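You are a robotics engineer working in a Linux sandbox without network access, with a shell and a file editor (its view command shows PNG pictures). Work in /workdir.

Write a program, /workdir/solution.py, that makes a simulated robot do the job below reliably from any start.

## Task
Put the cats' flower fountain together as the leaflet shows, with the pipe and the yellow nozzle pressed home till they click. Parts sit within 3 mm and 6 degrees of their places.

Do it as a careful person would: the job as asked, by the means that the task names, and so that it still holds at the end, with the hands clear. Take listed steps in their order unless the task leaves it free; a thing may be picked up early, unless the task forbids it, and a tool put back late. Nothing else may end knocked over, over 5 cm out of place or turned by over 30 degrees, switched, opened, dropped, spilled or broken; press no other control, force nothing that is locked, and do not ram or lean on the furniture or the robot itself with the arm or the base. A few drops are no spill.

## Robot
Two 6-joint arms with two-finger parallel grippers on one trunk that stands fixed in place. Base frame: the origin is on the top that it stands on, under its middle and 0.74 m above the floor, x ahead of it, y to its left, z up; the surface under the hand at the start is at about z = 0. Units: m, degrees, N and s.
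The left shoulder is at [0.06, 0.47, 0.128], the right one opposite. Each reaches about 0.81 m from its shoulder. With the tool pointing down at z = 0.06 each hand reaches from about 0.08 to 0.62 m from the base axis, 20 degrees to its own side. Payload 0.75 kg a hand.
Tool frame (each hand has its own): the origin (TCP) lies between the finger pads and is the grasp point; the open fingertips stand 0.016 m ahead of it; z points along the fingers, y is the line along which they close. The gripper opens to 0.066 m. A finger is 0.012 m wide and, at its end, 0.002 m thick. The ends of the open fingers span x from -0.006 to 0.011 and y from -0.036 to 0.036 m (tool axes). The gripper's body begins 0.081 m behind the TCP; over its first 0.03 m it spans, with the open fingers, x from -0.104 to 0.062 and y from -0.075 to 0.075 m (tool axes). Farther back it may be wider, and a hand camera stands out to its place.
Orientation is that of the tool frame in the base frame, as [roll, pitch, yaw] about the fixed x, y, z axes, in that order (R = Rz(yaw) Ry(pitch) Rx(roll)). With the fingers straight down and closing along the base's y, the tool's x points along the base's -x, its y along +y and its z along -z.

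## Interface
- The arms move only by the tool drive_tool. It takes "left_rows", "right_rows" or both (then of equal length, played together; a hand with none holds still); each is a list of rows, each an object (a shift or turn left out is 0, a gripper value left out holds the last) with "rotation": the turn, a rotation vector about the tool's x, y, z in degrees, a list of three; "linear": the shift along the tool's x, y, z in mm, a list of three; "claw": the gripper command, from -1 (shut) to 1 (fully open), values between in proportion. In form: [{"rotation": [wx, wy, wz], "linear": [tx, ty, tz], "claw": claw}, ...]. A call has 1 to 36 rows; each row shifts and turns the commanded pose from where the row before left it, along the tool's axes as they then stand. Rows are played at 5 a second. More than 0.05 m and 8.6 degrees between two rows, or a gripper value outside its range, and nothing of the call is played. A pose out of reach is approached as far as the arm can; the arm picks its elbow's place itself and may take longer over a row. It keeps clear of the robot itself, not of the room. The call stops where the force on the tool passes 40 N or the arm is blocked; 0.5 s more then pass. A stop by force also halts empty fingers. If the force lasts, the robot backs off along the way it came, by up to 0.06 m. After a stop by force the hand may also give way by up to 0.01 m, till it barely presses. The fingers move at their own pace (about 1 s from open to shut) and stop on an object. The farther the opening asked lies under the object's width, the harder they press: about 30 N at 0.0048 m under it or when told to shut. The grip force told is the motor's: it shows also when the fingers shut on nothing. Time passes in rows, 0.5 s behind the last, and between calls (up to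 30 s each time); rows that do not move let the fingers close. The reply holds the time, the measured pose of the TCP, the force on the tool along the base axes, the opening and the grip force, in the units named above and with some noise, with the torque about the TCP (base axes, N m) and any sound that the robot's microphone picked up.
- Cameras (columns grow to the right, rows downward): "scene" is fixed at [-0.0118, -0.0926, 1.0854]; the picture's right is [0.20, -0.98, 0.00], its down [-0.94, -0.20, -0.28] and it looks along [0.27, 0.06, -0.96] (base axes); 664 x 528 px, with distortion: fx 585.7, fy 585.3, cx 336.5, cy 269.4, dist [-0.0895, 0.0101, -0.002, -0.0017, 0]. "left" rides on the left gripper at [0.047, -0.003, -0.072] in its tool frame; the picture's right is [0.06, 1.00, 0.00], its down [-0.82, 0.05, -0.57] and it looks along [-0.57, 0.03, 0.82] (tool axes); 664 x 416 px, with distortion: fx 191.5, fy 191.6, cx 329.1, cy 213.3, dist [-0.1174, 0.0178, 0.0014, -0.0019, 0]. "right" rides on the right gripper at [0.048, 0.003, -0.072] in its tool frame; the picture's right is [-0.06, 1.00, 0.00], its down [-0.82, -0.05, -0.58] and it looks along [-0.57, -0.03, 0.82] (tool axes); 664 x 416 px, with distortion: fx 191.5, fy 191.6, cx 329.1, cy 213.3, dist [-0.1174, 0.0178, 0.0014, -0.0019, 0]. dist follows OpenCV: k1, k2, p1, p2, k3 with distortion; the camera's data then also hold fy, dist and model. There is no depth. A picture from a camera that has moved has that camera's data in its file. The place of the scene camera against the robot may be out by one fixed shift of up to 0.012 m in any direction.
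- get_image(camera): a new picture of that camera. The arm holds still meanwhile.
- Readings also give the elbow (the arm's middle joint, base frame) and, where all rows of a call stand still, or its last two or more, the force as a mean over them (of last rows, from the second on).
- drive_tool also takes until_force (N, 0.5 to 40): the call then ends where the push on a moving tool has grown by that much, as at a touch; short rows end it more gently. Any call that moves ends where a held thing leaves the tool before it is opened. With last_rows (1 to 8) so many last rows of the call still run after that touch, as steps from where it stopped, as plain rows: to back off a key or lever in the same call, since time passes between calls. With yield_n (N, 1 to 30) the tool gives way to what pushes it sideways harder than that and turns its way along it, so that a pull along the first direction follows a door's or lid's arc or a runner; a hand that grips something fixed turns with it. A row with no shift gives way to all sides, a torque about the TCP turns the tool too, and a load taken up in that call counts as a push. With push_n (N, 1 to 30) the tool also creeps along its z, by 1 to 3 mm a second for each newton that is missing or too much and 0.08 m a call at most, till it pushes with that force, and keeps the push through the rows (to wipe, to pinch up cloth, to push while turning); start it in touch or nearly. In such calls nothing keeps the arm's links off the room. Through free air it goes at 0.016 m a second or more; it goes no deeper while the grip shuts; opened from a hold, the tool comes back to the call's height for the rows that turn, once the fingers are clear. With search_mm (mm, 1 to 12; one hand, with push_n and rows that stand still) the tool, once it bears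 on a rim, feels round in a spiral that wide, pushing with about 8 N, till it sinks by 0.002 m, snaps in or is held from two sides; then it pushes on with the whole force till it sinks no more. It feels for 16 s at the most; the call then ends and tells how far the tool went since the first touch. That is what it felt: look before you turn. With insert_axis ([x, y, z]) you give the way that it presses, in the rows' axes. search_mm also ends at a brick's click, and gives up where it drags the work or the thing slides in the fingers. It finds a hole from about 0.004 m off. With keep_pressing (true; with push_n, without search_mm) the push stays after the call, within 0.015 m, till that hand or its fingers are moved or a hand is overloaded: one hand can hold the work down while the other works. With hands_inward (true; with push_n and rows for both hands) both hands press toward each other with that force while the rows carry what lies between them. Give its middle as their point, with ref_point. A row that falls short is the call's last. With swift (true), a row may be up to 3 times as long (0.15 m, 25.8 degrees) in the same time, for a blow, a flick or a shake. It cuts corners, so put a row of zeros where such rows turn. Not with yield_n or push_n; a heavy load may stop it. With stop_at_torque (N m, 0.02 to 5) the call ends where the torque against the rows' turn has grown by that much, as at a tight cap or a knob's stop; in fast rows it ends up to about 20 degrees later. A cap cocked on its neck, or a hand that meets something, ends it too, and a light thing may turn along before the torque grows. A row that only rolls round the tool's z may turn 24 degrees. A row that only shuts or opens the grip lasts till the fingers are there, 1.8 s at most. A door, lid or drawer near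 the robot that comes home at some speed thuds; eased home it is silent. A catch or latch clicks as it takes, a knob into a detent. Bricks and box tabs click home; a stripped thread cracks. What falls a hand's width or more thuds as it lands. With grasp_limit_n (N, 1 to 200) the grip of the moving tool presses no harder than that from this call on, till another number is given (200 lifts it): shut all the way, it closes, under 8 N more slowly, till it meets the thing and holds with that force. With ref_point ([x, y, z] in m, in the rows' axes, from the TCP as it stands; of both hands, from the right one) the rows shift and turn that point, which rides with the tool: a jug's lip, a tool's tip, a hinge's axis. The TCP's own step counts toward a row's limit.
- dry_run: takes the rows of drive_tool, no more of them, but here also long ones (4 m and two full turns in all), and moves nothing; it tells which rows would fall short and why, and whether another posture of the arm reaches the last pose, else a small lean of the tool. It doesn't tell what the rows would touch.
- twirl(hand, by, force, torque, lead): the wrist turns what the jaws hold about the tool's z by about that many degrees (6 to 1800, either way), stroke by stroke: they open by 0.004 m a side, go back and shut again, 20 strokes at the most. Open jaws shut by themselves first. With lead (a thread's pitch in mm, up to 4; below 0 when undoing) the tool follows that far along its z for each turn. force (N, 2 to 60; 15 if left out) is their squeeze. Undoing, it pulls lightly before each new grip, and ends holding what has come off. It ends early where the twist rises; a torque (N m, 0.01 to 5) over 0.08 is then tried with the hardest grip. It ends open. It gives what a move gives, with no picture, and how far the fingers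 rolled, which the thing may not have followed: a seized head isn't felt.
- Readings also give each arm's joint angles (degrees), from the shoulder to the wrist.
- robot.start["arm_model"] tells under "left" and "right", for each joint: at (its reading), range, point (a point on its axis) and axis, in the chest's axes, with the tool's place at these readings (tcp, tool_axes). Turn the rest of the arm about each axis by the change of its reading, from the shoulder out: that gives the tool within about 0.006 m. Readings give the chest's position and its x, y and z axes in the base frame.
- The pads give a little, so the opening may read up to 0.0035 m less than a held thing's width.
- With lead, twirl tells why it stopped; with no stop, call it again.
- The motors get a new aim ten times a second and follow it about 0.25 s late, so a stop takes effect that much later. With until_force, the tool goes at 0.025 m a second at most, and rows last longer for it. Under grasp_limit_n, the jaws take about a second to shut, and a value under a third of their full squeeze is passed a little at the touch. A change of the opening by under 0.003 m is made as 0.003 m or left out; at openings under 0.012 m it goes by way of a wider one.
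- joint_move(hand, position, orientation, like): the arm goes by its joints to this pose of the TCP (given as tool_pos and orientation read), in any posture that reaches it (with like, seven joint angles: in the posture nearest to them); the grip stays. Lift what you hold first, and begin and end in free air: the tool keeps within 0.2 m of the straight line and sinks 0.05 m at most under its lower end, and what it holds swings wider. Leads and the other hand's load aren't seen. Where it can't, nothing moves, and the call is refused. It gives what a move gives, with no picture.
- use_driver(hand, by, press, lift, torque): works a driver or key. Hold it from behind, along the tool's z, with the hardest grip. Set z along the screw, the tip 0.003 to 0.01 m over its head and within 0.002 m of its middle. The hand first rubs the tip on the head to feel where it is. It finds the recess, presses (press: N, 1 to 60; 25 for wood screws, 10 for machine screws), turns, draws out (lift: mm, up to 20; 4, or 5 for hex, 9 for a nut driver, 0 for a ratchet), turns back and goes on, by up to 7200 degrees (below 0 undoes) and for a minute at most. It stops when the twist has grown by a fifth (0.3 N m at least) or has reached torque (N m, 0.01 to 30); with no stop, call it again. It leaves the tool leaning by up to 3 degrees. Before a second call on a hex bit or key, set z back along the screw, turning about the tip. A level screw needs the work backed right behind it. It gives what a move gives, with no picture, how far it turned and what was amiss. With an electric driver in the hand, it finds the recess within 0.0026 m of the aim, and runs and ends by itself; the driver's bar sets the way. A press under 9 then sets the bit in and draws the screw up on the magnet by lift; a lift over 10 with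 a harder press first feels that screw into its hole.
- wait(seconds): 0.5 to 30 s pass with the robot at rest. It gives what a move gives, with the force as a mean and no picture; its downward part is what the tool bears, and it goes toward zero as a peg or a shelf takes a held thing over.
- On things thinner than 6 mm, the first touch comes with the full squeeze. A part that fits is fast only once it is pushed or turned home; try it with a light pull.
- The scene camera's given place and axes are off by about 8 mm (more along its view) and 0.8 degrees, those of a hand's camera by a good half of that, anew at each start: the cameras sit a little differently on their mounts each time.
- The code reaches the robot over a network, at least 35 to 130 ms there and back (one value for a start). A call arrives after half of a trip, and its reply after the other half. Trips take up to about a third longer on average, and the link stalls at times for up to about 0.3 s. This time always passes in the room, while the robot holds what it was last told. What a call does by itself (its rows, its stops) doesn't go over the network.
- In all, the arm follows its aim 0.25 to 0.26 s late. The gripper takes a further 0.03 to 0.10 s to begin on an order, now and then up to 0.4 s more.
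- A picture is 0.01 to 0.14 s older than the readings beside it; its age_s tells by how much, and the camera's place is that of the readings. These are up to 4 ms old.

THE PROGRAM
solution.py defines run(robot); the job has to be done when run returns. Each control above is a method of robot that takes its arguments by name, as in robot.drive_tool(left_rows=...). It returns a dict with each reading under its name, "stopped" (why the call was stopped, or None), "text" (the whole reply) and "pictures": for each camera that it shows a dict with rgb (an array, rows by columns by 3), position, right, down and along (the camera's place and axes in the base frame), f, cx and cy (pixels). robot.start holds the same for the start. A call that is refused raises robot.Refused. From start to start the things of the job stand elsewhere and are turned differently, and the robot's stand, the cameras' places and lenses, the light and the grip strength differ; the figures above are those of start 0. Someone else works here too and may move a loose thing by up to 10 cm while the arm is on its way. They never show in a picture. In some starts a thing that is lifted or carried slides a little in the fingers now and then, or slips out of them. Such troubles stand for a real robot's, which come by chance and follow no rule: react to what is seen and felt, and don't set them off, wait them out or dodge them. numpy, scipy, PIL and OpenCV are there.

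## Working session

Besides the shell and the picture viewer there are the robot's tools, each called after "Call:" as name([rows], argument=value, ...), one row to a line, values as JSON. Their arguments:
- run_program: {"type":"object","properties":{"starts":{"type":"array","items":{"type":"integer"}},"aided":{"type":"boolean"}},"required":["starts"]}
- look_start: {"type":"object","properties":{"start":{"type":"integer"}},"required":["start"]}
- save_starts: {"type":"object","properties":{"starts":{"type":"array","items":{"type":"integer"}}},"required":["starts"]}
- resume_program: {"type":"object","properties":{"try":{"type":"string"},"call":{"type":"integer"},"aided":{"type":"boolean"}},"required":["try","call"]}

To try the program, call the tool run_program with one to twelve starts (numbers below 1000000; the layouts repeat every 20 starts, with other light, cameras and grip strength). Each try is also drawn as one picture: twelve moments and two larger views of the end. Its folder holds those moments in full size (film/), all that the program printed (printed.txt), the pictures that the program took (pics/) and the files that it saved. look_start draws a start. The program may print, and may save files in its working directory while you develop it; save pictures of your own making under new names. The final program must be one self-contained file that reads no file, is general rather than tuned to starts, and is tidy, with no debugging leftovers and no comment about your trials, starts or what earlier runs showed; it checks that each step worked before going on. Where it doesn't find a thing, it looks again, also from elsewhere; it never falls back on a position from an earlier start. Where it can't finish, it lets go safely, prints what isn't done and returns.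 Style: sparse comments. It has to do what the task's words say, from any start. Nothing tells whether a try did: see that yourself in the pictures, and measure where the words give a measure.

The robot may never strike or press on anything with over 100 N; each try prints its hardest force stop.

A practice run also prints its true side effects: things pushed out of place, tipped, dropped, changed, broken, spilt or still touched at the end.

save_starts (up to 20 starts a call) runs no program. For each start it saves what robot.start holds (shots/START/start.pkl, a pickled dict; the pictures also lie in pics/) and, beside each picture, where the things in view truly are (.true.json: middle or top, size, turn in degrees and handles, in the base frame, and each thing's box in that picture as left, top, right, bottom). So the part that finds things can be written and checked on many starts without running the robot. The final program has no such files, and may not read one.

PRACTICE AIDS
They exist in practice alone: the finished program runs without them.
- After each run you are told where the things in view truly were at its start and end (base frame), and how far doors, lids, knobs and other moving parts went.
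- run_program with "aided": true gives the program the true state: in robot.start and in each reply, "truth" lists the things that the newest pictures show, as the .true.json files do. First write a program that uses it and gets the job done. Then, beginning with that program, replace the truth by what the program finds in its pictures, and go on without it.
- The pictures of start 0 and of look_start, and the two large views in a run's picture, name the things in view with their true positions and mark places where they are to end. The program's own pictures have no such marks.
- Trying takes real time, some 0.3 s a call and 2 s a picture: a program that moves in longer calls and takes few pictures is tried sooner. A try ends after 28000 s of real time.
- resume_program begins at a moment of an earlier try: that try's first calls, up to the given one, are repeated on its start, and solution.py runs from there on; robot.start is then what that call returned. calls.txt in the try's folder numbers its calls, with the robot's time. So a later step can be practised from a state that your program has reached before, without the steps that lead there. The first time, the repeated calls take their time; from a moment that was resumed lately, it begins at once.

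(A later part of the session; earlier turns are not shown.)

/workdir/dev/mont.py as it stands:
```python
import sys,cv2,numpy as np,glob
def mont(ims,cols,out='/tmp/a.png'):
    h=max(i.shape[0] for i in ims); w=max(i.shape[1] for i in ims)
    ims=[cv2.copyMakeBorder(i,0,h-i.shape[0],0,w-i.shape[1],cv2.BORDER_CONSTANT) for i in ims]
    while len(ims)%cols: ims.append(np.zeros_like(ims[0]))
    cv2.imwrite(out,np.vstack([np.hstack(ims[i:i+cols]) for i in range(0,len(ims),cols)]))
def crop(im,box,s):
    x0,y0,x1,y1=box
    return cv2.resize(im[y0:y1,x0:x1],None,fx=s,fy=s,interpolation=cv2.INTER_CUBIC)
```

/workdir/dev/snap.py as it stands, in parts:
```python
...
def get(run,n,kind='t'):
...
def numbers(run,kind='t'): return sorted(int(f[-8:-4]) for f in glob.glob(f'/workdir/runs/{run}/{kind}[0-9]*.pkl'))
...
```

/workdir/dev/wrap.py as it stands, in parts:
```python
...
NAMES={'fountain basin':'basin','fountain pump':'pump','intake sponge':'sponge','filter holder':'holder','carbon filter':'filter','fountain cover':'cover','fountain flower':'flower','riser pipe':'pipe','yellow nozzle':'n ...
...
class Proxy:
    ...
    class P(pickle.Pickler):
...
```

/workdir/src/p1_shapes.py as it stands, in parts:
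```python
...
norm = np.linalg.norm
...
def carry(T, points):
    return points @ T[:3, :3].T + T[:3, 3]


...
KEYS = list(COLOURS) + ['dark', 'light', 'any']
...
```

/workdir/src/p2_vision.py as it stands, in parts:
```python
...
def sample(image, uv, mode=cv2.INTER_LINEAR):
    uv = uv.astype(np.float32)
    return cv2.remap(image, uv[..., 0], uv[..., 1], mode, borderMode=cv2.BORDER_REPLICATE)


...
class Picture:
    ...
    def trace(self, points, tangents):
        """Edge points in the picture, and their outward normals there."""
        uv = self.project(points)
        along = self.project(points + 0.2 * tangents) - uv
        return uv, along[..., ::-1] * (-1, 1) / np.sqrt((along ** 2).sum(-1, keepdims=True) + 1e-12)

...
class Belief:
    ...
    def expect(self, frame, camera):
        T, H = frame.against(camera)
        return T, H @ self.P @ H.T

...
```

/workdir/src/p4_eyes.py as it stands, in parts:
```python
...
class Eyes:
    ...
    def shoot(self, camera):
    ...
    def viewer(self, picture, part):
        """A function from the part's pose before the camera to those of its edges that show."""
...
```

```bash
cd /workdir && cat src/p4_eyes.py src/p5_plan.py
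```

```text
# ---------------------------------------------------------------- looking

WORK_ZONE = np.array([(110, -600), (520, 600)])
TRAY_FLOOR = 5


class Eyes:
    def __init__(self, robot, belief, arms, parts):
        self.robot, self.belief, self.arms, self.parts = robot, belief, arms, parts
        self.scene = Frame(belief, None, Picture(robot.start['pictures']['scene']).pose, spread(7, 10, 0.7, 0.7))
        self.scene.name, self.scene.arm = 'scene', None
        self.random = np.random.default_rng(0)

    def shoot(self, camera):
        picture = Picture(self.robot.get_image(camera=camera.name)['pictures'][camera.name])
        picture.camera, picture.seen, picture.fits = camera, {}, {}
        if camera.arm:
            camera.arm.now_at(picture.pose @ inv(camera.arm.mount))
            picture.bare = picture.clear.copy()
            picture.mask_fingers(inv(camera.T), camera.arm.width)
        return picture

    def viewer(self, picture, part):
        """A function from the part's pose before the camera to those of its edges that show."""
        camera = inv(picture.camera.world)
        others = [(other.shape, camera @ other.world) for other in self.parts if other.known and other is not part]
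        balls = [arm.balls() for arm in self.arms if arm is not picture.camera.arm]
        centres, radii = carry(camera, np.vstack([b[0] for b in balls])), np.concatenate([b[1] for b in balls])

        def in_line(points, centres, radii):
            length = norm(points, axis=1, keepdims=True)
            along = points / length @ centres.T
            nearest = along.clip(0, length)
            return (centres ** 2).sum(1) - 2 * nearest * along + nearest ** 2 < radii ** 2

        def visible(T):
            edges = part.shape.edges
            toward = inv(T)[:3, 3] - edges[:, :3]
            edges = edges[((toward * edges[:, 6:9]).sum(1) > 0) & ((toward * edges[:, 9:12]).sum(1) > 0)
                          & picture.shows(carry(T, edges[:, :3]))]
            points, middle = carry(T, edges[:, :3]), carry(T, part.shape.middle)[None]
            near = in_line(middle, centres, radii + part.shape.size)[0]
            hidden = in_line(points, centres[near], radii[near]).any(1)
            for shape, W in others + [(part.shape, T)]:
                if in_line(middle, carry(W, shape.middle)[None], shape.size + part.shape.size).any():
                    hidden |= shape.hides(carry(inv(W), points), inv(W)[:3, 3])
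            return edges[~hidden]

        return visible

    def climb(self, picture, edges, poses, blur, shake, most=110):
        """The best of many poses, bettered in ever sharper pictures. `shake` moves one by about a pixel."""
        edges = edges[edges[:, 12] != KEYS.index('any')]
        edges = edges[self.random.permutation(len(edges))[:most]]
        while True:
            poses = poses[np.argsort(-picture.scores(edges, poses, blur))[:24]]
            if blur < 1:
                return poses
            twists = self.random.standard_normal((600, 6)) @ shake.T * blur * 0.6
            poses, blur = np.concatenate([poses, np.repeat(poses, 25, 0) @ as_poses(twists)]), blur / 1.6

    @staticmethod
    def floor(picture, shape, T):
        """The part of a fit's error that no number of edge points averages out."""
        ray = carry(T, shape.middle)
        pixel = norm(ray) / picture.focal[0]
        along = T[:3, :3].T @ ray / shape.size * 0.12 * pixel
        covariance = np.diag(np.repeat([0.1 + 0.08 * pixel, 0.15 * pixel / shape.size + 0.05 * DEG], 3) ** 2)
        covariance[:3, :3] += np.outer(along, along)
        return covariance

    def fit(self, picture, part, doubt=np.zeros(6), turned=0):
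        """Fits a part near where it is believed to be; None if too little of it would show."""
        expected, covariance = self.belief.expect(part, picture.camera)
        expected = expected @ turn(Z, turned)
        floor = self.floor(picture, part.shape, expected)
        covariance = covariance + floor + np.diag(doubt ** 2)
        visible = self.viewer(picture, part)
        edges = visible(expected)
        if len(edges) < 20:
            return None
        root = np.linalg.cholesky(covariance)
        poses = expected @ as_poses(self.random.standard_normal((1500, 6)) @ root.T * 1.2)
        uv = picture.project(carry(expected, edges[:, :3]))
        extent = np.sqrt(uv.var(0).sum())
        if extent < 2.5:
            return None
        stray = np.sqrt(np.mean([(picture.project(carry(T, edges[:, :3])) - uv) ** 2 for T in poses[:20]]))
        start = expected
        if stray > 1:
            blur = 1.6 ** round(np.log(np.clip(min(stray / 2.5, extent / 4), 1, 7)) / np.log(1.6))
            start = self.climb(picture, edges, poses[:int(150 * stray)], blur, root / stray)[0]
        fit = Fit(picture, visible, start, expected, covariance)
        fit.floor, fit.doubt = floor, doubt
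        fit.good = fit.count >= 20 and fit.quality > 0.55 and fit.surprise < 4.5
        return fit

    def accept(self, picture, part, fit):
        part.loosen(fit.doubt)
        self.belief.fuse(part, picture.camera, fit.pose, fit.information, fit.force, fit.floor)
        picture.seen[part] = fit

    def track(self, picture, part):
        fit = picture.fits[part] = self.fit(picture, part)
        if fit and fit.good:
            self.accept(picture, part, fit)

    def look(self, camera, *wanted):
        """Takes a picture and updates the belief by all known parts in it, the largest first."""
        picture = self.shoot(camera)
        for part in sorted(self.parts, key=lambda part: -part.shape.size):
            if part.known and part.shape.colour:
                self.track(picture, part)
        picture.missed = [part for part, fit in picture.fits.items() if fit and not fit.good]
        return picture

    def calibrate(self, arm):
        """Finds the hand camera's mount from the open fingers in its picture."""
        picture = self.shoot(arm.camera)
        picture.clear, edges = picture.bare, finger_edges(arm.width)
        expected, covariance = self.belief.expect(arm.tool, arm.camera)
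        root = np.linalg.cholesky(covariance)
        poses = expected @ as_poses(self.random.standard_normal((3000, 6)) @ root.T * 1.2)
        start = self.climb(picture, edges, poses, 1.6 ** 3, root / 8)[0]
        floor = np.diag(spread(0.2, 0.3, 0.15, 0.15) ** 2)
        fit = Fit(picture, lambda T: edges, start, expected, covariance + floor)
        if fit.quality > 0.6:
            self.belief.fuse(arm.tool, arm.camera, fit.pose, fit.information, fit.force, floor)
        return fit

    def find(self, picture, part):
        """Looks for a part all over the picture, where its colour shows."""
        shape, camera = part.shape, picture.camera.world
        height, size = shape.anchor
        pixel = (camera[2, 3] - height) / picture.focal[0]
        like = cv2.GaussianBlur(picture.likeness(KEYS.index(shape.colour)), (0, 0), max(1, 0.4 * size / pixel))
        v, u = np.nonzero((like * picture.clear)[::2, ::2] > 0.3)
        if len(u) < 2:
            return None
        rays = picture.rays(np.column_stack([u, v]) * 2.0) @ camera[:3, :3].T
        places = camera[:3, 3] + rays * (height + TRAY_FLOOR - camera[2, 3]) / rays[:, 2:].clip(None, -0.01)
        chance = like[2 * v, 2 * u] ** 3 * ((places[:, :2] > WORK_ZONE[0]) & (places[:, :2] < WORK_ZONE[1])).all(1)
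        for other in self.parts:
            if other.known and other is not part and other.shape.colour:
                chance *= other.shape.distance(carry(inv(other.world), places * (1, 1, 0) + 8 * Z)) > 3
        if not chance.any():
            return None
        count = 8000
        twists = np.zeros((count, 6))
        twists[:, :2] = places[self.random.choice(len(u), count, p=chance / chance.sum()), :2]
        twists[:, :2] += self.random.normal(0, 0.25 * size, (count, 2))
        twists[:, 2] = TRAY_FLOOR * (part.name != 'basin')
        twists[:, 5] = self.random.uniform(0, shape.period * DEG, count)
        edges = shape.edges[shape.edges[:, 8] + shape.edges[:, 11] >= 0]
        blur = 1.6 ** round(np.log(np.clip(shape.size / pixel / 8, 1.6, 7)) / np.log(1.6))
        shake = np.diag([1, 1, 0, 0, 0, bool(shape.period) / shape.size]) * pixel
        poses = camera @ self.climb(picture, edges, inv(camera) @ as_poses(twists), blur, shake)
        return self.choose(picture, part, poses)

    def find_tray(self, picture, tray, part):
        """Looks for the rim of the tray that a part lies on."""
        camera = picture.camera.world
        twists = self.random.uniform(-1, 1, (12000, 6)) * spread(65, 0, 0, 2)
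        poses = inv(camera) @ level(shift(z=-part.world[2, 3]) @ part.world) @ as_poses(twists)
        shake = np.diag([1, 1, 0, 0, 0, 1 / 200]) * camera[2, 3] / picture.focal[0]
        tray.T, tray.known = camera @ self.climb(picture, tray.shape.edges, poses, 1.6, shake, 400)[0], True

    def choose(self, picture, part, poses):
        """Adopts the best fitting of several resting poses, if it fits well."""
        starts = []
        for T in poses:
            if len(starts) < 3 and all(norm(T[:3, 3] - S[:3, 3]) > 8 for S in starts):
                starts.append(T)
        if part.shape.period == 360:
            starts += [T @ turn(Z, 180) for T in starts]
        sigma = spread(8, 2 * (part.name != 'basin') + 0.2, 0.1, 6 * bool(part.shape.period) + 0.1)
        best = None
        for T in starts:
            part.reset(None, T, sigma)
            expected, covariance = self.belief.expect(part, picture.camera)
            floor = self.floor(picture, part.shape, expected)
            fit = Fit(picture, self.viewer(picture, part), expected, expected, covariance + floor)
            fit.floor, fit.doubt, fit.start = floor, np.zeros(6), T
            fit.merit = fit.quality * fit.count / (fit.count + 15)
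            if best is None or fit.merit > best.merit:
                best = fit
        part.known = best.merit > 0.5
        if part.known:
            part.reset(None, best.start, sigma)
            self.accept(picture, part, best)
        return best


# ---------------------------------------------------------------- planning

DOWN = turn(Y, 180)
PAD = np.array([2.5, 0, 8])
ROUND = range(0, 360, 15)

# Heights of the grip on the part, the best first, and its width by the hand's yaw.
GRIPS = {
    'pump': ((24,), {0: 34, 90: 40, 180: 34, 270: 40}),
    'sponge': ((24,), {0: 34, 180: 34}),
    'pipe': ((38, 52, 66, 82), dict.fromkeys(ROUND, 12)),
    'holder': ((21,), dict.fromkeys(ROUND, 27)),
    'filter': ((19.5,), {90: 13, 270: 13, 0: 27, 180: 27}),
    'cover': ((22,), dict.fromkeys(ROUND, 38)),
    'flower': ((15,), dict.fromkeys(range(0, 360, 60), 50)),
    'nozzle': ((12,), dict.fromkeys(ROUND, 21.6)),
}
FIXTURES = [disc(50, (0, 400)), *[disc(r, (0, h), at=(60, y)) for y in (470, -470) for r, h in ((100, 40), (65, 200))]]


class Grasp:
    def __init__(self, part, height, yaw, lean):
        heights, widths = GRIPS[part.name]
        self.height, self.yaw, self.lean, self.width = height, yaw, lean, widths[yaw]
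        self.opening, self.closing = min(66, self.width + 14), 28 * (part.name == 'sponge')
        self.cost = abs(lean) / 25 + (height - heights[0]) / 12
        self.T = shift(z=height) @ turn(Z, yaw) @ turn(Y, -lean) @ DOWN @ shift(*-PAD)


class Planner:
    def __init__(self, arms, parts):
        self.arms, self.parts = arms, parts

    def others(self, part):
        return [other for other in self.parts if other.known and other is not part]

    def clearance(self, points, part):
        gaps = [block.distance(points).min() for block in FIXTURES] + [points[:, 2].min() + 2]
        for other in self.others(part):
            local = carry(inv(other.world), points)
            near = local[norm(local - other.shape.middle, axis=1) < other.shape.size + 15]
            if len(near):
                gaps.append(other.shape.distance(near).min())
        return min(gaps)

    def ceiling(self, part):
        """The height above which a load passes over everything."""
        return max([carry(other.world, other.shape.hull)[:, 2].max() for other in self.others(part)] + [85]) + 18

    def above(self, part, place):
        return shift(z=max(25, self.ceiling(part) - carry(place, part.shape.hull)[:, 2].min())) @ place

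    def cost(self, arm, part, grasp, place):
        """How awkward it is to hold the part at this place and above it."""
        room = min(arm.angles(T @ grasp.T)[1] for T in (place, self.above(part, place)))
        if room < 3:
            return np.inf
        gap = self.clearance(carry(place @ grasp.T, hand_points(grasp.opening)), part)
        if gap < 1.5:
            return np.inf
        twist = abs(arm.angles(place @ grasp.T)[0][[3, 5]]) / DEG
        return max(0, 30 - room) ** 2 / 60 + max(0, 10 - gap) ** 2 / 10 + twist @ (0.02, 0.005) + grasp.cost

    def grasps(self, part):
        grasps = [Grasp(part, *how) for how in itertools.product(*GRIPS[part.name], (-10, 0, 10, 20, 30, 38, 45))]
        return [g for g in grasps if part.shape.distance(carry(g.T, hand_points(g.opening))).min() > 0.5]

    def plan(self, part, seat):
        """An arm, a grasp and where to take the part: to its seat, or to where the other arm gets it."""
        grasps, period = self.grasps(part), part.shape.period or 15
        picks, puts = ({(arm, g): self.cost(arm, part, g, place) for arm in self.arms for g in grasps}
                       for place in (part.world, seat))
        best = (np.inf, None, None, None)
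        for (arm, g), cost in picks.items():
            for h in grasps:
                if (h.height, h.lean) == (g.height, g.lean) and (h.yaw - g.yaw) % period == 0 and cost + puts[arm, h] < best[0]:
                    best = (cost + puts[arm, h], arm, g, seat @ turn(Z, h.yaw - g.yaw))
        first, second = min(picks, key=picks.get), min(puts, key=puts.get)
        detour = picks[first] + puts[second] + 8
        if detour < best[0] and part.name != 'pipe':
            for x, y, yaw in itertools.product(range(150, 300, 30), range(-200, 201, 40), range(0, 360, 30)):
                place = shift(x, y) @ turn(Z, yaw)
                if self.clearance(carry(place, part.shape.hull) + 3 * Z, part) < 4.9:
                    continue
                cost = detour + self.cost(first[0], part, first[1], place)
                if cost < best[0]:
                    cost += self.cost(second[0], part, second[1], place)
                if cost < best[0]:
                    best = (cost, *first, place)
        if best[1] is None:
            raise Trouble(f'no hand can take the {part.name} to its place')
        self.last = best[0]
        return best[1:]

    def apart(self, arm, tool, busy):
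        """The gap between an arm with its tool at this pose and some balls."""
        centres, radii = arm.balls(tool, arm.angles(tool)[0])
        return (cdist(centres, busy[0]) - radii[:, None] - busy[1]).min()

    def lookout(self, arm, target, busy, slant=55):
        """A pose from which a hand sees the target at about this slant without being in the way."""
        bearing = np.arctan2(*(target - arm.joints.shoulder)[1::-1]) / DEG
        best = (np.inf, None)
        for aside, pitch, distance in itertools.product(range(-45, 46, 15), (-8, 0, 8, 16), (210, 240, 280, 330)):
            view = shift(*target) @ turn(Z, bearing + aside) @ turn(Y, -slant - pitch) @ shift(z=distance)
            tool = view @ turn(Y, 14) @ DOWN @ shift(*-arm.mount[:3, 3])
            cost = distance / 20 + abs(aside) / 15 + abs(pitch) / 6
            if (cost < best[0] and tool[2, 3] > self.ceiling(None) + 20 and arm.angles(tool)[1] > 8
                    and self.apart(arm, tool, busy) > 30 and self.clearance(carry(tool, hand_points(66)), None) > 30):
                best = (cost, tool)
        return best[1]
```

```bash
cd /workdir && cat src/p6_task.py dev/wrap.py dev/x_cheat.py dev/build.py
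```

```text
# ---------------------------------------------------------------- the job

# A part's place in the basin, and how far above it the part meets what guides it.
SEATS = {
    'pump': ((8, 0, 3), 10),
    'sponge': ((47, 0, 3), 10),
    'pipe': ((0, 0, 33), 11),
    'holder': ((0, 0, 55), 76),
    'filter': ((56.5, 0, 3.9), 5),
    'cover': ((0, 0, 78), 53),
    'flower': ((0, 0, 106), 25),
    'nozzle': ((0, 0, 124), 7),
}
THREADED = ('holder', 'cover', 'flower', 'nozzle')
CLICKING = ('pipe', 'nozzle')


class Job:
    def __init__(self, robot):
        self.robot, self.belief = robot, Belief()
        self.arms = [Arm(robot, self.belief, name, self.on_reply) for name in ('left', 'right')]
        names = 'basin pump sponge pipe holder filter filter cover flower nozzle tray tray'.split()
        self.parts = [Part(self.belief, name) for name in names]
        self.basin, _, _, self.pipe, self.holder, _, _, self.cover = self.parts[:8]
        self.eyes = Eyes(robot, self.belief, self.arms, self.parts)
        self.planner = Planner(self.arms, self.parts)
        self.done, self.clicked = [], False

    def on_reply(self, reply):
        for arm in self.arms:
            arm.read(reply)

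    def other(self, arm):
        return self.arms[arm is self.arms[0]]

    # Moving and looking

    def rise(self, arm):
        lowest = carry(arm.tool.world, hand_points(arm.width))[:, 2].min()
        if arm.load:
            lowest = min(lowest, carry(arm.load.world, arm.load.shape.hull)[:, 2].min())
        missing = self.planner.ceiling(arm.load) - lowest
        if missing > 4:
            arm.slide(shift(z=missing) @ arm.tool.world, 18)

    def go(self, arm, goal):
        if norm(as_twist(inv(goal) @ arm.tool.world)) > 10:
            self.rise(arm)
            arm.travel(goal)

    def rest(self, arm):
        self.go(arm, shift(280, 440 * arm.side, 220) @ DOWN)

    def view(self, arm, target, slant):
        self.rest(self.other(arm))
        tool = self.planner.lookout(arm, target, self.other(arm).balls(), slant)
        if tool is not None:
            self.go(arm, tool)
            return self.eyes.look(arm.camera)

    def search(self, parts):
        """Looks for parts with the hands' cameras from ever more places, and with the scene camera."""
        for part in parts:
            part.known = False
        for arm in self.arms:
            self.rest(arm)
        picture = self.eyes.look(self.eyes.scene)
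        for part in parts:
            if part.shape.size > 50:
                self.eyes.find(picture, part)
        for x, y in ((290, 300), (290, -300), (290, 430), (290, 170), (290, -170), (290, -430), (290, 40), (290, -40),
                     *itertools.product((400, 190), (430, 280, 130, -130, -280, -430))):
            if all(part.known for part in parts):
                return
            picture = self.view(self.arms[y < 0], np.array([x, y, 0]), 8)
            for part in parts:
                if picture and not part.known:
                    self.eyes.find(picture, part)
        missing = [part.name for part in parts if not part.known]
        if missing:
            raise Trouble('not found: ' + ', '.join(missing))

    def survey(self):
        for arm in self.arms:
            self.eyes.calibrate(arm)
        self.search([self.basin, self.cover, self.holder])
        picture = self.eyes.look(self.eyes.scene)
        for tray, part in zip(self.parts[-2:], (self.cover, self.holder)):
            self.eyes.find_tray(picture, tray, part)
        self.search([part for part in self.parts if not part.known])
        for arm in self.arms:
            self.view(arm, self.basin.world[:3, 3], 15)

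    # Taking

    def fetch(self, part, arm, grasp):
        """Takes a part and lifts it; False if it isn't where the grasp was planned."""
        planned = part.world
        self.rest(self.other(arm))
        self.go(arm, self.planner.above(part, planned) @ grasp.T)
        arm.grip(grasp.opening)
        for height in (45, 10, 0):
            picture = self.eyes.look(arm.camera, part)
            if part in picture.missed:
                self.rise(arm)
                self.search([part])
                return False
            arm.slide(shift(z=height) @ part.world @ grasp.T, 12)
        self.eyes.look(arm.camera, part)
        arm.settle(part.world @ grasp.T, 1.2, PAD)
        self.eyes.look(arm.camera, part)
        arm.grip(grasp.closing)
        if not 0.6 * grasp.width < arm.width < grasp.width + 5:
            raise Trouble(f'the grip on the {part.name} failed')
        self.hold(arm, part, grasp)
        arm.slide(shift(z=25) @ arm.tool.world, 5)
        self.eyes.look(arm.camera, part)
        self.rise(arm)
        return True

    def hold(self, arm, part, grasp):
        """Closing has centred the part between the fingers and set it square to them."""
        arm.load = part
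        part.attach(arm.tool)
        part.loosen(spread(0.7, 0.5, 1.5, 1.5))
        closing, pad = grasp.T[:3, 1], carry(grasp.T, PAD)
        ways = [np.append(closing, np.cross(pad, closing)) / 0.2, np.append((0, 0, 0), np.cross(Z, closing)) / (0.5 * DEG)]
        if len(GRIPS[part.name][1]) < len(ROUND):
            ways.append(np.append((0, 0, 0), Z) / (0.7 * DEG))
        self.belief.fuse(part, arm.tool, inv(grasp.T), np.transpose(ways) @ ways, np.zeros(6), np.zeros((6, 6)))

    # Putting

    def seat(self, part):
        place = SEATS[part.name][0]
        if part.name == 'filter':
            return self.holder.world @ turn(Z, 180 * (self.done[-1].name == 'filter')) @ shift(*place)
        return self.basin.world @ shift(*place)

    def goal(self, part, turned, height):
        """Where the part has to be when it is this far above its seat."""
        T = shift(z=height) @ level(self.seat(part)) @ turn(Z, turned)
        if part.name in THREADED:
            T[:2, 3] = carry(self.pipe.world, Z * (T[2, 3] - self.pipe.world[2, 3]).clip(0, 98))[:2]
        elif part.name == 'pipe':
            T[:2, 3] = carry(self.parts[1].world, np.array([-8, 0, 41]))[:2]
        return T

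    def align(self, arm, part, goal, within):
        arm.settle(goal @ inv(part.T), within, part.T[:3, 3])

    def put(self, part, arm, grasp, turned):
        helper, mouth = self.other(arm), SEATS[part.name][1]
        cameras = [arm.camera]
        high = self.planner.above(part, self.goal(part, turned, 0))
        if part.name in THREADED + CLICKING:
            poses = [T @ inv(part.T) for T in (high, self.goal(part, turned, 0))] + arm.route(arm.tool.world, high @ inv(part.T))
            balls = [arm.balls(T, arm.angles(T)[0]) for T in poses[::1]]
            busy = [np.concatenate(some) for some in zip(*balls)]
            post = self.planner.lookout(helper, self.goal(part, turned, mouth)[:3, 3], busy)
            if post is not None:
                self.go(helper, post)
                self.eyes.look(helper.camera, self.basin)
                cameras.append(helper.camera)
        self.go(arm, high @ inv(part.T))
        for height in (mouth + 16, mouth + 5):
            for camera in cameras:
                self.eyes.look(camera, self.basin, part)
            arm.slide(self.goal(part, turned, height) @ inv(part.T), 8)
        for camera in cameras:
            self.eyes.look(camera, self.basin, part)
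        self.align(arm, part, self.goal(part, turned, mouth + 4), 1.0)
        self.insert(part, arm, turned, cameras)
        self.release(part, arm, grasp, self.basin)

    def depth(self, part):
        return part.world[2, 3] - self.seat(part)[2, 3]

    def lower(self, part, arm, turned):
        """Lowers a part step by step till it bears or is home."""
        mouth = SEATS[part.name][1]
        while self.depth(part) > -1:
            before = self.depth(part)
            step = 6 if 10 < before < mouth - 4 else 3
            arm.slide(self.goal(part, turned, max(before - step, -2.5)) @ inv(part.T), 1.5, touching=True)
            if before - self.depth(part) < 0.9:
                break

    def insert(self, part, arm, turned, cameras):
        self.lower(part, arm, turned)
        for camera in cameras:
            self.eyes.look(camera, part)
        if self.depth(part) > 3 or part.name in CLICKING:
            down = inv(arm.tool.world)[:3, :3] @ -Z
            arm.drive([{}] * 5, push_n=25 if part.name in CLICKING else 4, search_mm=4, insert_axis=down.tolist())
            arm.aim = arm.joints.q
            for camera in cameras:
                self.eyes.look(camera, part)

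    def release(self, part, arm, grasp, parent):
        part.attach(parent)
        part.loosen(spread(0.7, 1, 1, 1.5))
        arm.load = None
        arm.grip(grasp.opening)
        if arm.width < grasp.opening - 4:
            raise Trouble('the fingers are stuck')
        self.eyes.look(arm.camera, part)
        arm.slide(shift(z=30) @ arm.tool.world, 6)
        self.eyes.look(arm.camera, part)
        self.rise(arm)
        self.eyes.look(arm.camera, part)

    def hand_over(self, part, arm, grasp, place):
        self.go(arm, self.planner.above(part, place) @ inv(part.T))
        self.eyes.look(arm.camera, part)
        arm.slide(shift(z=8) @ place @ inv(part.T), 12)
        arm.slide(shift(z=-2) @ place @ inv(part.T), 2, touching=True)
        self.release(part, arm, grasp, None)

    def install(self, part):
        for _ in range(5):
            seat = self.seat(part)
            arm, grasp, place = self.planner.plan(part, seat)
            if not self.fetch(part, arm, grasp):
                continue
            if place[2, 3] < 1:
                self.hand_over(part, arm, grasp, place)
                continue
            self.put(part, arm, grasp, yaw_of(place) - yaw_of(seat))
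            self.done.append(part)
            return
        raise Trouble(f'the {part.name} is not in its place')

    def work(self):
        self.survey()
        for part in self.parts[1:-2]:
            self.install(part)
        for arm in self.arms:
            self.rest(arm)


def run(robot):
    Job(robot).work()


# ================================================================ DEV WRAPPER
import pickle, io, time, base64, traceback, zlib
np.set_printoptions(precision=1, suppress=True, linewidth=250, floatmode='fixed', sign=' ')
NAMES={'fountain basin':'basin','fountain pump':'pump','intake sponge':'sponge','filter holder':'holder','carbon filter':'filter','fountain cover':'cover','fountain flower':'flower','riser pipe':'pipe','yellow nozzle':'nozzle','flower fountain tray':'tray'}
class D: pass
D.log=[]; D.n=0; D.truth={}; D.t=0; D.out=None; D.npic=0; D.job=None; D.tic=time.process_time()
def say(*a):
    D.out.write(' '.join(str(x) for x in a)+'\n'); D.out.flush()
class Proxy:
    def __init__(s, r): s.r=r; s.start=r.start; s.Refused=r.Refused
    def __getattr__(s, k):
        def f(**kw):
            D.n+=1
            try: rep=getattr(s.r,k)(**kw)
            except s.Refused as e:
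                say('#%d REFUSED'%D.n,k,e); raise
            D.log.append((k,kw,{a:b for a,b in rep.items() if a!='pictures'}|({'pictures':{c:{x:y for x,y in p.items() if x!='rgb'} for c,p in rep['pictures'].items()}} if 'pictures' in rep else {})))
            if 'time_s' in rep: D.t=rep['time_s']
            if k=='get_image' and rep.get('truth'): D.truth=rep['truth']
            if k!='get_image':
                h='left' if 'left_rows' in kw or kw.get('hand')=='left' else 'right'
                ex={a:b for a,b in rep.items() if a not in ('text','truth','pictures','time_s','stopped') and not a.startswith(('left','right','chest'))}
                say('#%d t%.1f'%(D.n,D.t),h[0],len(kw.get(h+'_rows',[])),{a:b for a,b in kw.items() if 'rows' not in a} or '',np.array(rep[h+'_tool_pos'])*1000,'F',np.array(rep[h+'_force']),'w%.1f'%(rep[h+'_width']*1000),rep['stopped'] or '', ' '.join(l for l in rep['text'].split('\n') if not l.startswith(('left','right','chest','time_s','truth','stopped')))[:300] if ex else '')
            return rep
        return f
def true_of(part):
    th=D.truth if isinstance(D.truth,list) else D.truth.get('things',[])
    c=[t for t in th if NAMES.get(t['name'])==part.name]
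    if not c: return None
    m=carry(part.world,part.shape.middle)
    return min(c,key=lambda t:norm(np.array(t['centre'])*1000-m))
def err(part):
    t=true_of(part)
    if t is None: return ''
    e=carry(part.world,part.shape.middle)-np.array(t['centre'])*1000
    return '(%.1f %.1f %.1f y%.1f t%.0f/%s)'%(*e,wrap(yaw_of(part.world)-t['yaw'],part.shape.period) if part.shape.period else 0,tilt_of(part.world),t['tilt'])
def dumps(job):
    class P(pickle.Pickler):
        def persistent_id(s,o):
            if isinstance(o,Proxy): return ('robot','')
            if isinstance(o,type) and globals().get(o.__name__) is o: return ('cls',o.__name__)
            if isinstance(o,Shape): return ('shape',[k for k,v in SHAPES.items() if v is o][0])
    b=io.BytesIO(); P(b).dump(job); return b.getvalue()
def loads(b,robot):
    class U(pickle.Unpickler):
        def persistent_load(s,i): return robot if i[0]=='robot' else globals()[i[1]] if i[0]=='cls' else SHAPES[i[1]]
    return U(io.BytesIO(b)).load()
def brief(a):
    return a.name if hasattr(a,'name') else 'g(%d,%d,%d)'%(a.height,a.yaw,a.lean) if isinstance(a,Grasp) else '%s/%.0f'%(a[:3,3],yaw_of(a)) if isinstance(a,np.ndarray) and a.ndim==2 else '[%s]'%','.join(map(brief,a)) if isinstance(a,(list,tuple)) else '%.1f'%a if isinstance(a,float) else str(a)
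def traced(cls,name,check=False):
    if not hasattr(cls,name): return
    f=getattr(cls,name)
    def g(s,*a,**k):
        say('==',name,*map(brief,a),'call',D.n)
        if check: open('ck_%d_%s.pkl'%(D.n,name),'wb').write(dumps((s,a,D.n)))
        try: r=f(s,*a,**k)
        except Trouble as e:
            say('== TROUBLE in',name,e); raise
        if r is not None and not isinstance(r,Picture): say('==',name,'->',brief(r))
        return r
    g.__name__=name
    setattr(cls,name,g)
for n_ in 'lower search fetch release hand_over recover press feel nudge verify seated refind'.split(): traced(Job,n_)
for n_ in 'install put insert'.split(): traced(Job,n_,True)
traced(Planner,'plan')
_shoot,_fit,_look,_find=Eyes.shoot,Eyes.fit,Eyes.look,Eyes.find
def shoot(s,camera):
    p=_shoot(s,camera); p.all={}; p.n=D.n; return p
def fit(s,picture,part,*a,**k):
    f=_fit(s,picture,part,*a,**k)
    if f: picture.all[part]=f
    return f
def draw(p,tag=''):
    im=cv2.resize(p.rgb[...,::-1].clip(0,255).astype(np.uint8),None,fx=2,fy=2,interpolation=cv2.INTER_CUBIC)
    for f in p.all.values():
        if f.count:
            for u,m in zip(p.project(carry(f.pose,f.edges[:,:3])),f.met): cv2.circle(im,tuple((((u+.5)*2-.5)*16).astype(int)),14,(255,0,255) if m else (0,0,255),-1,cv2.LINE_AA,4)
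    cv2.imwrite('o%04d.jpg'%p.n,im if not p.camera.arm else im[:560,164:1164],[cv2.IMWRITE_JPEG_QUALITY,88])
def look(s,camera,*w,**k):
    open('s%04d.pkl'%(D.n+1),'wb').write(zlib.compress(dumps((s,camera,w)),1))
    p=_look(s,camera,*w,**k)
    say('#%d'%p.n,camera.name.upper(),*['%s%s%.2f/%d/%.1f%s'%(pt.name[:3],':' if pt in p.seen else '!',f.quality,f.count,getattr(f,'surprise',0),err(pt) if pt in w or pt.name in('basin','pipe') else '') for pt,f in p.all.items()])
    draw(p); return p
def find(s,p,part,*a,**k):
    f=_find(s,p,part,*a,**k)
    say('   find',part.name,p.camera.name,f and '%.2f/%d'%(f.merit,f.count),part.known and (brief(part.world),err(part)))
    if f: p.all[part]=f; draw(p)
    return f
Eyes.shoot,Eyes.fit,Eyes.look,Eyes.find=shoot,fit,look,find
_run=run
def run(robot):
    D.out=open('trace.txt','w'); r=Proxy(robot)
    try:
        if RESUME:
            job,a,D.n=loads(zlib.decompress(base64.b64decode(RESUME)),r); job.on_reply(robot.start) if 'time_s' in robot.start else 0; resumed(job,*a)
        else: _run(r)
    except Exception:
        say(traceback.format_exc()); print(traceback.format_exc()[-500:])
    finally:
        pickle.dump(D.log,open('log.pkl','wb')); print('calls',D.n,'t',D.t,'cpu %.0f'%(time.process_time()-D.tic))
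def set_truth(job,parts):
    used=[]
    for part in parts:
        for t in D.truth:
            if NAMES.get(t['name'])==part.name and t not in used and not any(o.known and o is not part and o.name==part.name and norm(o.world[:2,3]-np.array(t['centre'][:2])*1000)<20 for o in job.parts):
                used.append(t); part.reset(None,shift(t['centre'][0]*1000,t['centre'][1]*1000,t['foot_top_z'][0]*1000)@turn(Z,t['yaw']),spread(.4,.3,.05,.3)); part.known=True; break
def survey(self):
    for arm in self.arms: self.eyes.calibrate(arm)
    for arm in self.arms: self.rest(arm)
    self.eyes.look(self.eyes.scene); set_truth(self,self.parts)
    self.eyes.look(self.eyes.scene)
    for arm in self.arms: self.eyes.look(arm.camera)
    for arm,t,sl in ((0,self.parts[-3],8),(0,self.pipe,8),(0,self.pipe,35),(0,self.basin,15),(1,self.holder,8),(1,self.basin,15)):
        self.view(self.arms[arm],t.world[:3,3],sl)
def search(self,parts):
    say('== cheat search',brief(parts))
    for arm in self.arms: self.rest(arm)
    self.eyes.look(self.eyes.scene)
    for part in parts:
        t=true_of(part); say('   truth',t,'was',err(part)); part.known=False
    set_truth(self,parts)
Job.survey,Job.search=survey,search
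_look2=Eyes.look
def fuse_truth(s):
    for part in s.parts:
        t=true_of(part)
        if not t or not part.known or not part.shape.colour: continue
        c=np.array(t['centre'])*1000; W=part.world; m=part.shape.middle; d=norm(carry(W,m)-c)
        if part.name=='filter' and d>30: continue
        if d>2.5:
            say('   OFF',part.name,err(part)); part.loosen(spread(d,d*(part.name!='basin'),0 if part.name=='basin' else 3,min(30,2*d)))
        elif any(a.load is part for a in s.arms): part.loosen(spread(.2,.2,.4,.3))
        M=W.copy(); info=np.zeros((6,6))
        if part.shape.period:
            dy=wrap(t['yaw']-yaw_of(W),part.shape.period); M[:3,:3]=spin(Z*dy*DEG)@M[:3,:3]; info[5,5]=1/(.6*DEG)**2
            if abs(dy)>3: say('   OFFYAW',part.name,dy); part.loosen(spread(0,0,0,abs(dy)))
        if t['tilt']==0:
            M=level(M); info[3,3]=info[4,4]=1/(.4*DEG)**2
        M[:3,3]=c-M[:3,:3]@m; A=np.hstack([np.eye(3),-skew(m)]); info+=A.T@A/.8**2
        s.belief.fuse(part,None,M,info,np.zeros(6),np.diag(spread(.3,.3,.1,.2)**2))
def look2(s,camera,*w,**k):
    p=_look2(s,camera,*w,**k); fuse_truth(s); p.missed=[]
    open('t%04d.pkl'%p.n,'wb').write(zlib.compress(dumps((s,camera,D.truth)),1))
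    return p
Eyes.look=look2
# build.py [final] | [ckfile expfile]
import sys,glob,base64,zlib
s=''.join(open(f).read() for f in sorted(glob.glob('/workdir/src/p[1-9]*.py')))
a=sys.argv[1:]
if a!=['final']:
    s+=open('/workdir/dev/wrap.py').read()
    s+='RESUME=%r\n'%(base64.b64encode(zlib.compress(open(a[0],'rb').read())).decode() if a and a[0]!='-' else None)
    if len(a)>1: s+=open(a[1]).read()
open('/workdir/solution.py','w').write(s); compile(s,'s','exec')
```

View /workdir/start0/pics/000_scene.png

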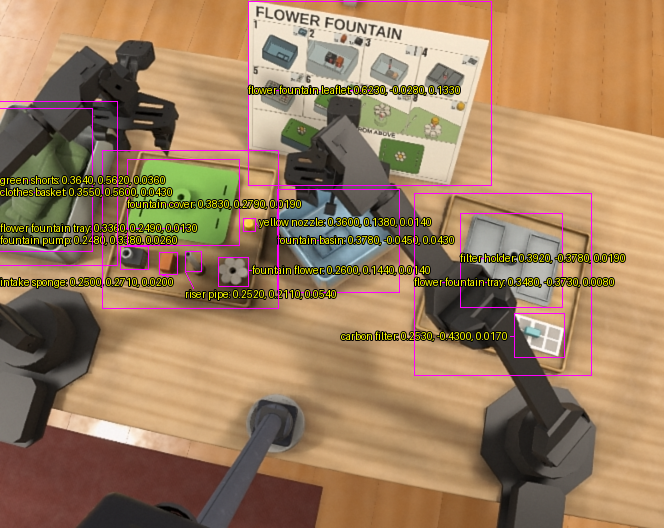

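```bash
cd /workdir && ls; ls tries* 2>/dev/null | head -30; cat dev/snap.py dev/bench.py dev/vw.py dev/lib.py dev/t1.py; du -sh .; df -h . | tail -1
```

```text
dev
pics
runs
shots
solution.py
src
start0
from lib import *
import zlib,io,os
class Mock:
    def get_image(s,camera): return s.rep
def loads(f,robot=None):
    class U(pickle.Unpickler):
        def persistent_load(s,i): return robot if i[0]=='robot' else globals()[i[1]] if i[0]=='cls' else SHAPES[i[1]]
    b=open(f,'rb').read()
    return U(io.BytesIO(b if 'ck_' in f else zlib.decompress(b))).load()
LOG={}; PICS={}
def get(run,n,kind='t'):
    run=run if run[0]=='/' else '/workdir/runs/'+run
    if run not in LOG:
        LOG[run]=pickle.load(open(run+'/log.pkl','rb'))
        fs=sorted((f for f in glob.glob(run+'/pics/*.png') if '/000_' not in f),key=lambda f:int(os.path.basename(f).split('_')[0]))
        PICS[run]=dict(zip([i+1 for i,l in enumerate(LOG[run]) if l[0]=='get_image'],fs))
    r=Mock(); e,cam,extra=loads(f'{run}/{kind}{n:04d}.pkl',r); log=LOG[run]
    k,kw,rep=log[n-1] if not isinstance(log,dict) else log[n]
    shot=dict(rep['pictures'][cam.name]); shot['rgb']=cv2.imread(PICS[run][n])[...,::-1]
    r.rep={'pictures':{cam.name:shot}}; e.truth=rep.get('truth',[])
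    return e,cam,extra
def numbers(run,kind='t'): return sorted(int(f[-8:-4]) for f in glob.glob(f'/workdir/runs/{run}/{kind}[0-9]*.pkl'))
def labels(sh):
    lab={}
    for bi,bl in enumerate(sh.blocks):
        ks=bl.kinds
        for k in ks:
            bl.kinds=k
            for r_ in bl.edges(sh.pitch): lab[r_[:13].round(2).tobytes()]='%d%s'%(bi,k)
        bl.kinds=ks
    return lab
from snap import *
import multiprocessing as mp
LAB={n:labels(s) for n,s in SHAPES.items()}
only=sys.argv[2].split(',') if len(sys.argv)>2 else None; STEP=int(sys.argv[3]) if len(sys.argv)>3 else 3
def one(a):
    run,n=a; e,cam,tr=get(run,n); p=e.shoot(cam); out=[]
    for part in e.parts:
        if not part.known or not part.shape.colour or (only and part.name not in only): continue
        W=part.world; c=[t for t in e.truth if NAMES.get(t['name'])==part.name and norm(np.array(t['centre'])*1e3-carry(W,part.shape.middle))<2.5 and abs(t['tilt']-tilt_of(W))<2]
        if not c: continue
        ex=e.belief.expect(part,cam)[0]; f=e.fit(p,part,spread(.7,.7,.4,.5))
        if not f or not f.count: continue
        held=any(a.load is part for a in e.arms); where='own' if held and cam.arm and cam.arm.load is part else 'scene' if not cam.arm else 'near' if norm(carry(ex,part.shape.middle))<150 else 'far'
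        d=carry(inv(ex)@f.pose,part.shape.middle)-part.shape.middle; px=norm(carry(f.pose,f.edges[:,:3]),axis=1)/p.focal[0]
        T0=part.T; a=e.random.uniform(0,7); part.T=T0@shift(9*np.cos(a),9*np.sin(a)); g=e.fit(p,part); part.T=T0
        out.append((part.name,where,run,n,f.quality,f.count,W[:3,:3]@d,[LAB[part.name][r[:13].round(2).tobytes()] for r in f.edges],f.met,f.miss,f.miss*px,g.quality if g and g.count>=20 else np.nan))
    return out
jobs=[(os.path.basename(r),n) for r in sorted(glob.glob('/workdir/runs/'+sys.argv[1])) for n in numbers(os.path.basename(r))[1::STEP]]
with mp.Pool(2) as P: R=[x for o in P.map(one,jobs,8) for x in o]
pickle.dump(R,open('/tmp/bench.pkl','wb'))
for name in SHAPES:
    for w in ('scene','far','near','own'):
        A=[r for r in R if r[0]==name and r[1]==w]
        if len(A)<3: continue
        q=np.array([r[4] for r in A]); d=np.array([r[6] for r in A]); L=np.concatenate([r[7] for r in A]); met=np.concatenate([r[8] for r in A]); mm=np.concatenate([r[10] for r in A])
        s='%-6s %-5s %3d q %.2f %.2f %.2f wrong %.2f %.2f dz %+.1f sd %.1f %.1f |'%(name,w,len(A),*np.percentile(q,[3,15,50]),*np.nanpercentile([r[11] for r in A]+[0],[50,95]),d[:,2].mean(),np.sqrt((d[:,:2]**2).mean()),d[:,2].std())
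        for l in sorted(set(L)):
            m=L==l
            if m.sum()>30 and not(name in('flower','cover') and l[0] in '2345789' ): s+=' %s %.0f%%%+.1f'%(l,100*met[m].mean(),np.median(mm[m&met]) if (m&met).any() else 0)
        print(s)
# vw.py part where qlo qhi count  |  vw.py part run n,n,n
from snap import *
def tile(run,n,name,S=400,kind='t',which=None):
    e,cam,_=get(run,n,kind); p=e.shoot(cam); best=None
    for part in e.parts:
        if part.name==name and part.known:
            f=e.fit(p,part,spread(.7,.7,.4,.5))
            if f and f.count and (best is None or f.quality<best.quality): best=f
    f=best; uv=p.project(carry(f.pose,f.edges[:,:3])); c=(uv.min(0)+uv.max(0))/2; h=max((uv.max(0)-uv.min(0)).max()/2+8,20); s=S/2/h
    M=np.array([[s,0,S/2-s*c[0]],[0,s,S/2-s*c[1]]]); im=cv2.warpAffine(np.ascontiguousarray(e.robot.rep['pictures'][cam.name]['rgb'][...,::-1]),M,(S,S),flags=cv2.INTER_CUBIC)
    for u,m in zip(uv,f.met): cv2.circle(im,tuple(((u*s+M[:,2])*16).astype(int)),18,(255,0,255) if m else (0,0,255),-1,cv2.LINE_AA,4)
    cv2.putText(im,'%s %d q%.2f'%(run[4:].replace('start',''),n,f.quality),(4,14),0,.5,(0,0,0),3); cv2.putText(im,'%s %d q%.2f'%(run[4:].replace('start',''),n,f.quality),(4,14),0,.5,(255,255,255),1); return im
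if __name__=='__main__':
    R=pickle.load(open('/tmp/bench.pkl','rb')); ims=[]
    for spec in sys.argv[1:]:
        name,w,lo,hi,k=spec.split(':'); A=[r for r in R if r[0]==name and r[1] in w and float(lo)<=r[4]<=float(hi) and r[5]>=20]
        ims+=[tile(r[2],r[3],name) for r in [A[i] for i in np.unique(np.linspace(0,len(A)-1,int(k)).astype(int))]]
    mont(ims,4)
import glob,pickle,json,sys,time
for f in sorted(glob.glob('/workdir/src/p[1-9]*.py')): exec(compile(open(f).read(),f,'exec'))
from mont import *
np.set_printoptions(precision=2,suppress=True,linewidth=220,floatmode='fixed',sign=' ')
NAMES={'fountain basin':'basin','fountain pump':'pump','intake sponge':'sponge','filter holder':'holder','carbon filter':'filter','fountain cover':'cover','fountain flower':'flower','riser pipe':'pipe','yellow nozzle':'nozzle','flower fountain tray':'tray'}
def truth_list(things): return [(NAMES[t['name']],shift(t['centre'][0]*1000,t['centre'][1]*1000,t['foot_top_z'][0]*1000)@turn(Z,t['yaw'])) for t in things if t['name'] in NAMES]
def truth_of(i):
    tr={}
    for c in ('scene','left','right'):
        for t in json.load(open(f'/workdir/shots/{i}/pics/000_{c}.true.json'))['things']: tr[t['name'],tuple(t['centre'])]=t
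    return truth_list(tr.values())
def miss(part,tl):
    c=[T for n,T in tl if n==part.name]
    if not c: return None
    W=part.world; T=min(c,key=lambda T:norm(T[:3,3]-W[:3,3]))
    return np.r_[W[:3,3]-T[:3,3],wrap(yaw_of(W)-yaw_of(T),part.shape.period) if part.shape.period else 0]
def overlay(pic,fits,scale=2,box=None):
    im=cv2.resize(pic.rgb[...,::-1].clip(0,255).astype(np.uint8),None,fx=scale,fy=scale,interpolation=cv2.INTER_CUBIC)
    for f in fits:
        if f is None or not f.count: continue
        for u,m in zip(pic.project(carry(f.pose,f.edges[:,:3])),f.met): cv2.circle(im,tuple((((u+.5)*scale-.5)*16).astype(int)),14,(255,0,255) if m else (0,0,255),-1,cv2.LINE_AA,4)
    return im if box is None else im[box[1]*scale:box[3]*scale,box[0]*scale:box[2]*scale]
from lib import *
class Mock:
    def __init__(s,st): s.start=st
    def get_image(s,camera): return s.start
ims=[]
for i in map(int,sys.argv[1:]):
    r=Mock(pickle.load(open(f'../shots/{i}/start.pkl','rb'))); tl=truth_of(i); t0=time.time()
    b=Belief(); arms=[Arm(r,b,n,None) for n in('left','right')]
    parts=[Part(b,n) for n in 'basin cover holder filter filter flower pump sponge nozzle pipe'.split()]
    e=Eyes(r,b,arms,parts); out=[]
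    for a in arms:
        q,_=a.joints.inverse(a.reading); f=e.calibrate(a); out.append('%s ik %.2f q %.2f %s'%(a.name,norm(as_twist(inv(a.reading)@a.joints.forward(q)[0])),f.quality,as_twist(inv(a.mount)@a.camera.T)[:3]))
    print(i,*out)
    for cam in (e.scene,arms[0].camera,arms[1].camera):
        p=e.look(cam); s=' %-5s'%cam.name+' '.join('%s:%.2f'%(k.name[:3],f.quality) for k,f in p.seen.items())+' |'
        for pt in parts:
            if not pt.known:
                f=e.find(p,pt); m=miss(pt,tl)
                if f is None: continue
                ok=m is not None and norm(m[:2])<25 and abs(m[3])<10
                s+=' %s %.2f/%d%s'%(pt.name,f.merit,f.count,('' if ok else ' WRONG%s'%m) if pt.known else '-')
        print(s); ims.append(overlay(p,p.seen.values(),1))
    print('   t %.1f'%(time.time()-t0),'missing',[p.name for p in parts if not p.known])
mont(ims[:6],3)
1.1G	.
/dev/vda        252G  2.5G   79G   4% /
```

```bash
cd /workdir/dev && export OMP_NUM_THREADS=1 && cat > c11.py <<'EOF'
from snap import *
import multiprocessing as mp
def one(a):
    run,n=a; e,cam,tr=get(run,n); p=e.shoot(cam); out=[]
    raw=e.robot.rep['pictures'][cam.name]['rgb'].astype(np.float32)
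    g=np.linalg.norm(p.rgb[:,2:]-p.rgb[:,:-2],axis=2)/2
    out.append(('noise',run,cam.name,np.array([np.percentile(g,25),np.median(g),raw.mean()])))
    for part in e.parts:
        if not part.known or not part.shape.colour: continue
        W=part.world; c=[t for t in e.truth if NAMES.get(t['name'])==part.name and norm(np.array(t['centre'])*1e3-carry(W,part.shape.middle))<2.5]
        if not c: continue
        T=e.belief.expect(part,cam)[0]; E=e.viewer(p,part)(T); E=E[E[:,12]==KEYS.index(part.shape.colour)]
        if len(E)<10: continue
        uv,nn=p.trace(carry(T,E[:,:3]),E[:,3:6]@T[:3,:3].T)
        rgb=sample(p.rgb,(uv-2.5*nn)[None])[0]; l=np.log(rgb+10)
        out.append((part.name,run,cam.name,np.median(np.column_stack([l[:,0]-l[:,1],l[:,2]-l[:,1],l[:,1]]),0)))
    return out
jobs=[(os.path.basename(r),n) for r in sorted(glob.glob('/workdir/runs/010_start*')) for n in numbers(os.path.basename(r))[1::2]]
with mp.Pool(2) as P: R=[x for o in P.map(one,jobs,8) for x in o]
for run in sorted({r[1] for r in R}):
  for cam in('left','right'):
    s='%-5s%s'%(run[9:],cam[0])
    for name in ('noise','basin','holder','cover','sponge','nozzle','filter','pump','pipe','flower'):
        A=np.array([r[3] for r in R if r[:3]==(name,run,cam)])
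        s+=' %s'%name[:3]+('%+.2f%+.2f %.1f'%tuple(np.median(A,0)) if len(A) else ' '*14)
    print(s)
EOF
python3 c11.py
```

```text
100  l noi+0.45+0.95 123.1 bas-0.14+0.07 5.2 hol+0.03-0.04 5.1 cov-0.26-0.68 5.5 spo+0.45-0.51 4.8 noz+0.24-0.91 4.9 fil-0.20+0.00 5.1 pum+0.03-0.03 4.5 pip+0.08-0.10 4.9 flo+0.05-0.08 5.5
100  r noi+0.69+1.34 112.5 bas-0.13+0.02 5.1 hol+0.00-0.04 5.1 cov-0.28-0.60 5.4 spo               noz               fil-0.43-0.00 5.2 pum               pip               flo              
101  l noi+0.75+1.37 110.3 bas-0.15+0.06 5.1 hol-0.02-0.01 4.9 cov-0.30-0.68 5.4 spo+0.44-0.41 4.2 noz+0.24-1.19 5.1 fil-0.27+0.00 5.0 pum-0.03+0.01 4.1 pip+0.03-0.07 4.7 flo+0.03-0.06 5.4
101  r noi+0.52+1.15 113.9 bas-0.05-0.08 5.1 hol-0.03+0.04 4.8 cov-0.21-0.45 5.4 spo               noz+0.24-1.12 5.1 fil-0.32+0.04 4.7 pum               pip-0.00+0.00 5.0 flo+0.03-0.05 5.4
107  l noi+0.96+1.75 127.3 bas-0.16+0.09 5.3 hol-0.06+0.03 5.0 cov-0.30-0.56 5.5 spo+0.40-0.39 4.7 noz+0.19-0.92 5.2 fil-0.40+0.05 5.2 pum-0.08+0.06 4.2 pip-0.04+0.01 5.1 flo+0.00-0.00 5.6
107  r noi+0.97+1.83 125.9 bas-0.15+0.00 5.4 hol-0.06+0.01 5.0 cov-0.27-0.45 5.5 spo               noz+0.14-1.09 5.4 fil-0.44+0.03 4.9 pum               pip-0.04-0.01 5.1 flo-0.00-0.00 5.6
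110  l noi+0.50+1.07 126.4 bas-0.16+0.06 5.3 hol-0.03+0.00 5.0 cov-0.28-0.64 5.5 spo+0.39-0.39 4.6 noz+0.21-1.01 5.2 fil-0.41+0.03 5.3 pum-0.05+0.04 4.5 pip+0.00-0.04 5.0 flo+0.01-0.05 5.5
110  r noi+0.65+1.19 83.0 bas-0.16+0.09 5.0 hol-0.07+0.03 4.3 cov-0.25-0.52 5.2 spo+0.38-0.44 4.2 noz+0.11-0.57 5.1 fil-0.42+0.05 4.6 pum+0.02-0.05 4.3 pip-0.03-0.00 4.6 flo+0.03-0.06 5.0
111  l noi+0.42+0.81 89.9 bas-0.13+0.04 5.0 hol-0.01-0.02 5.1 cov-0.26-0.63 5.2 spo+0.47-0.51 4.4 noz+0.25-1.11 4.9 fil-0.20-0.02 4.8 pum+0.07-0.09 4.3 pip+0.03-0.12 4.6 flo+0.03-0.07 5.3
111  r noi+0.44+0.94 118.1 bas-0.13+0.03 5.2 hol-0.02-0.03 5.2 cov-0.26-0.59 5.4 spo+0.42-0.41 4.5 noz+0.23-1.09 5.0 fil-0.39-0.01 4.9 pum-0.02-0.02 4.4 pip+0.01-0.07 4.9 flo+0.01-0.08 5.6
6    l noi+0.55+1.05 130.1 bas-0.06-0.04 5.3 hol+0.06-0.10 5.1 cov-0.17-0.68 5.5 spo+0.50-0.57 4.8 noz+0.26-1.03 5.3 fil-0.36-0.06 5.2 pum+0.03-0.06 4.5 pip+0.07-0.14 5.0 flo+0.00-0.04 5.6
6    r noi+0.69+1.44 157.4 bas-0.05-0.14 5.5 hol-0.07-0.03 5.1 cov-0.00-0.28 5.5 spo+0.34-0.48 5.1 noz+0.11-0.86 5.5 fil-0.29-0.05 5.2 pum+0.04-0.10 5.2 pip+0.00-0.09 5.2 flo-0.00-0.02 5.6
```

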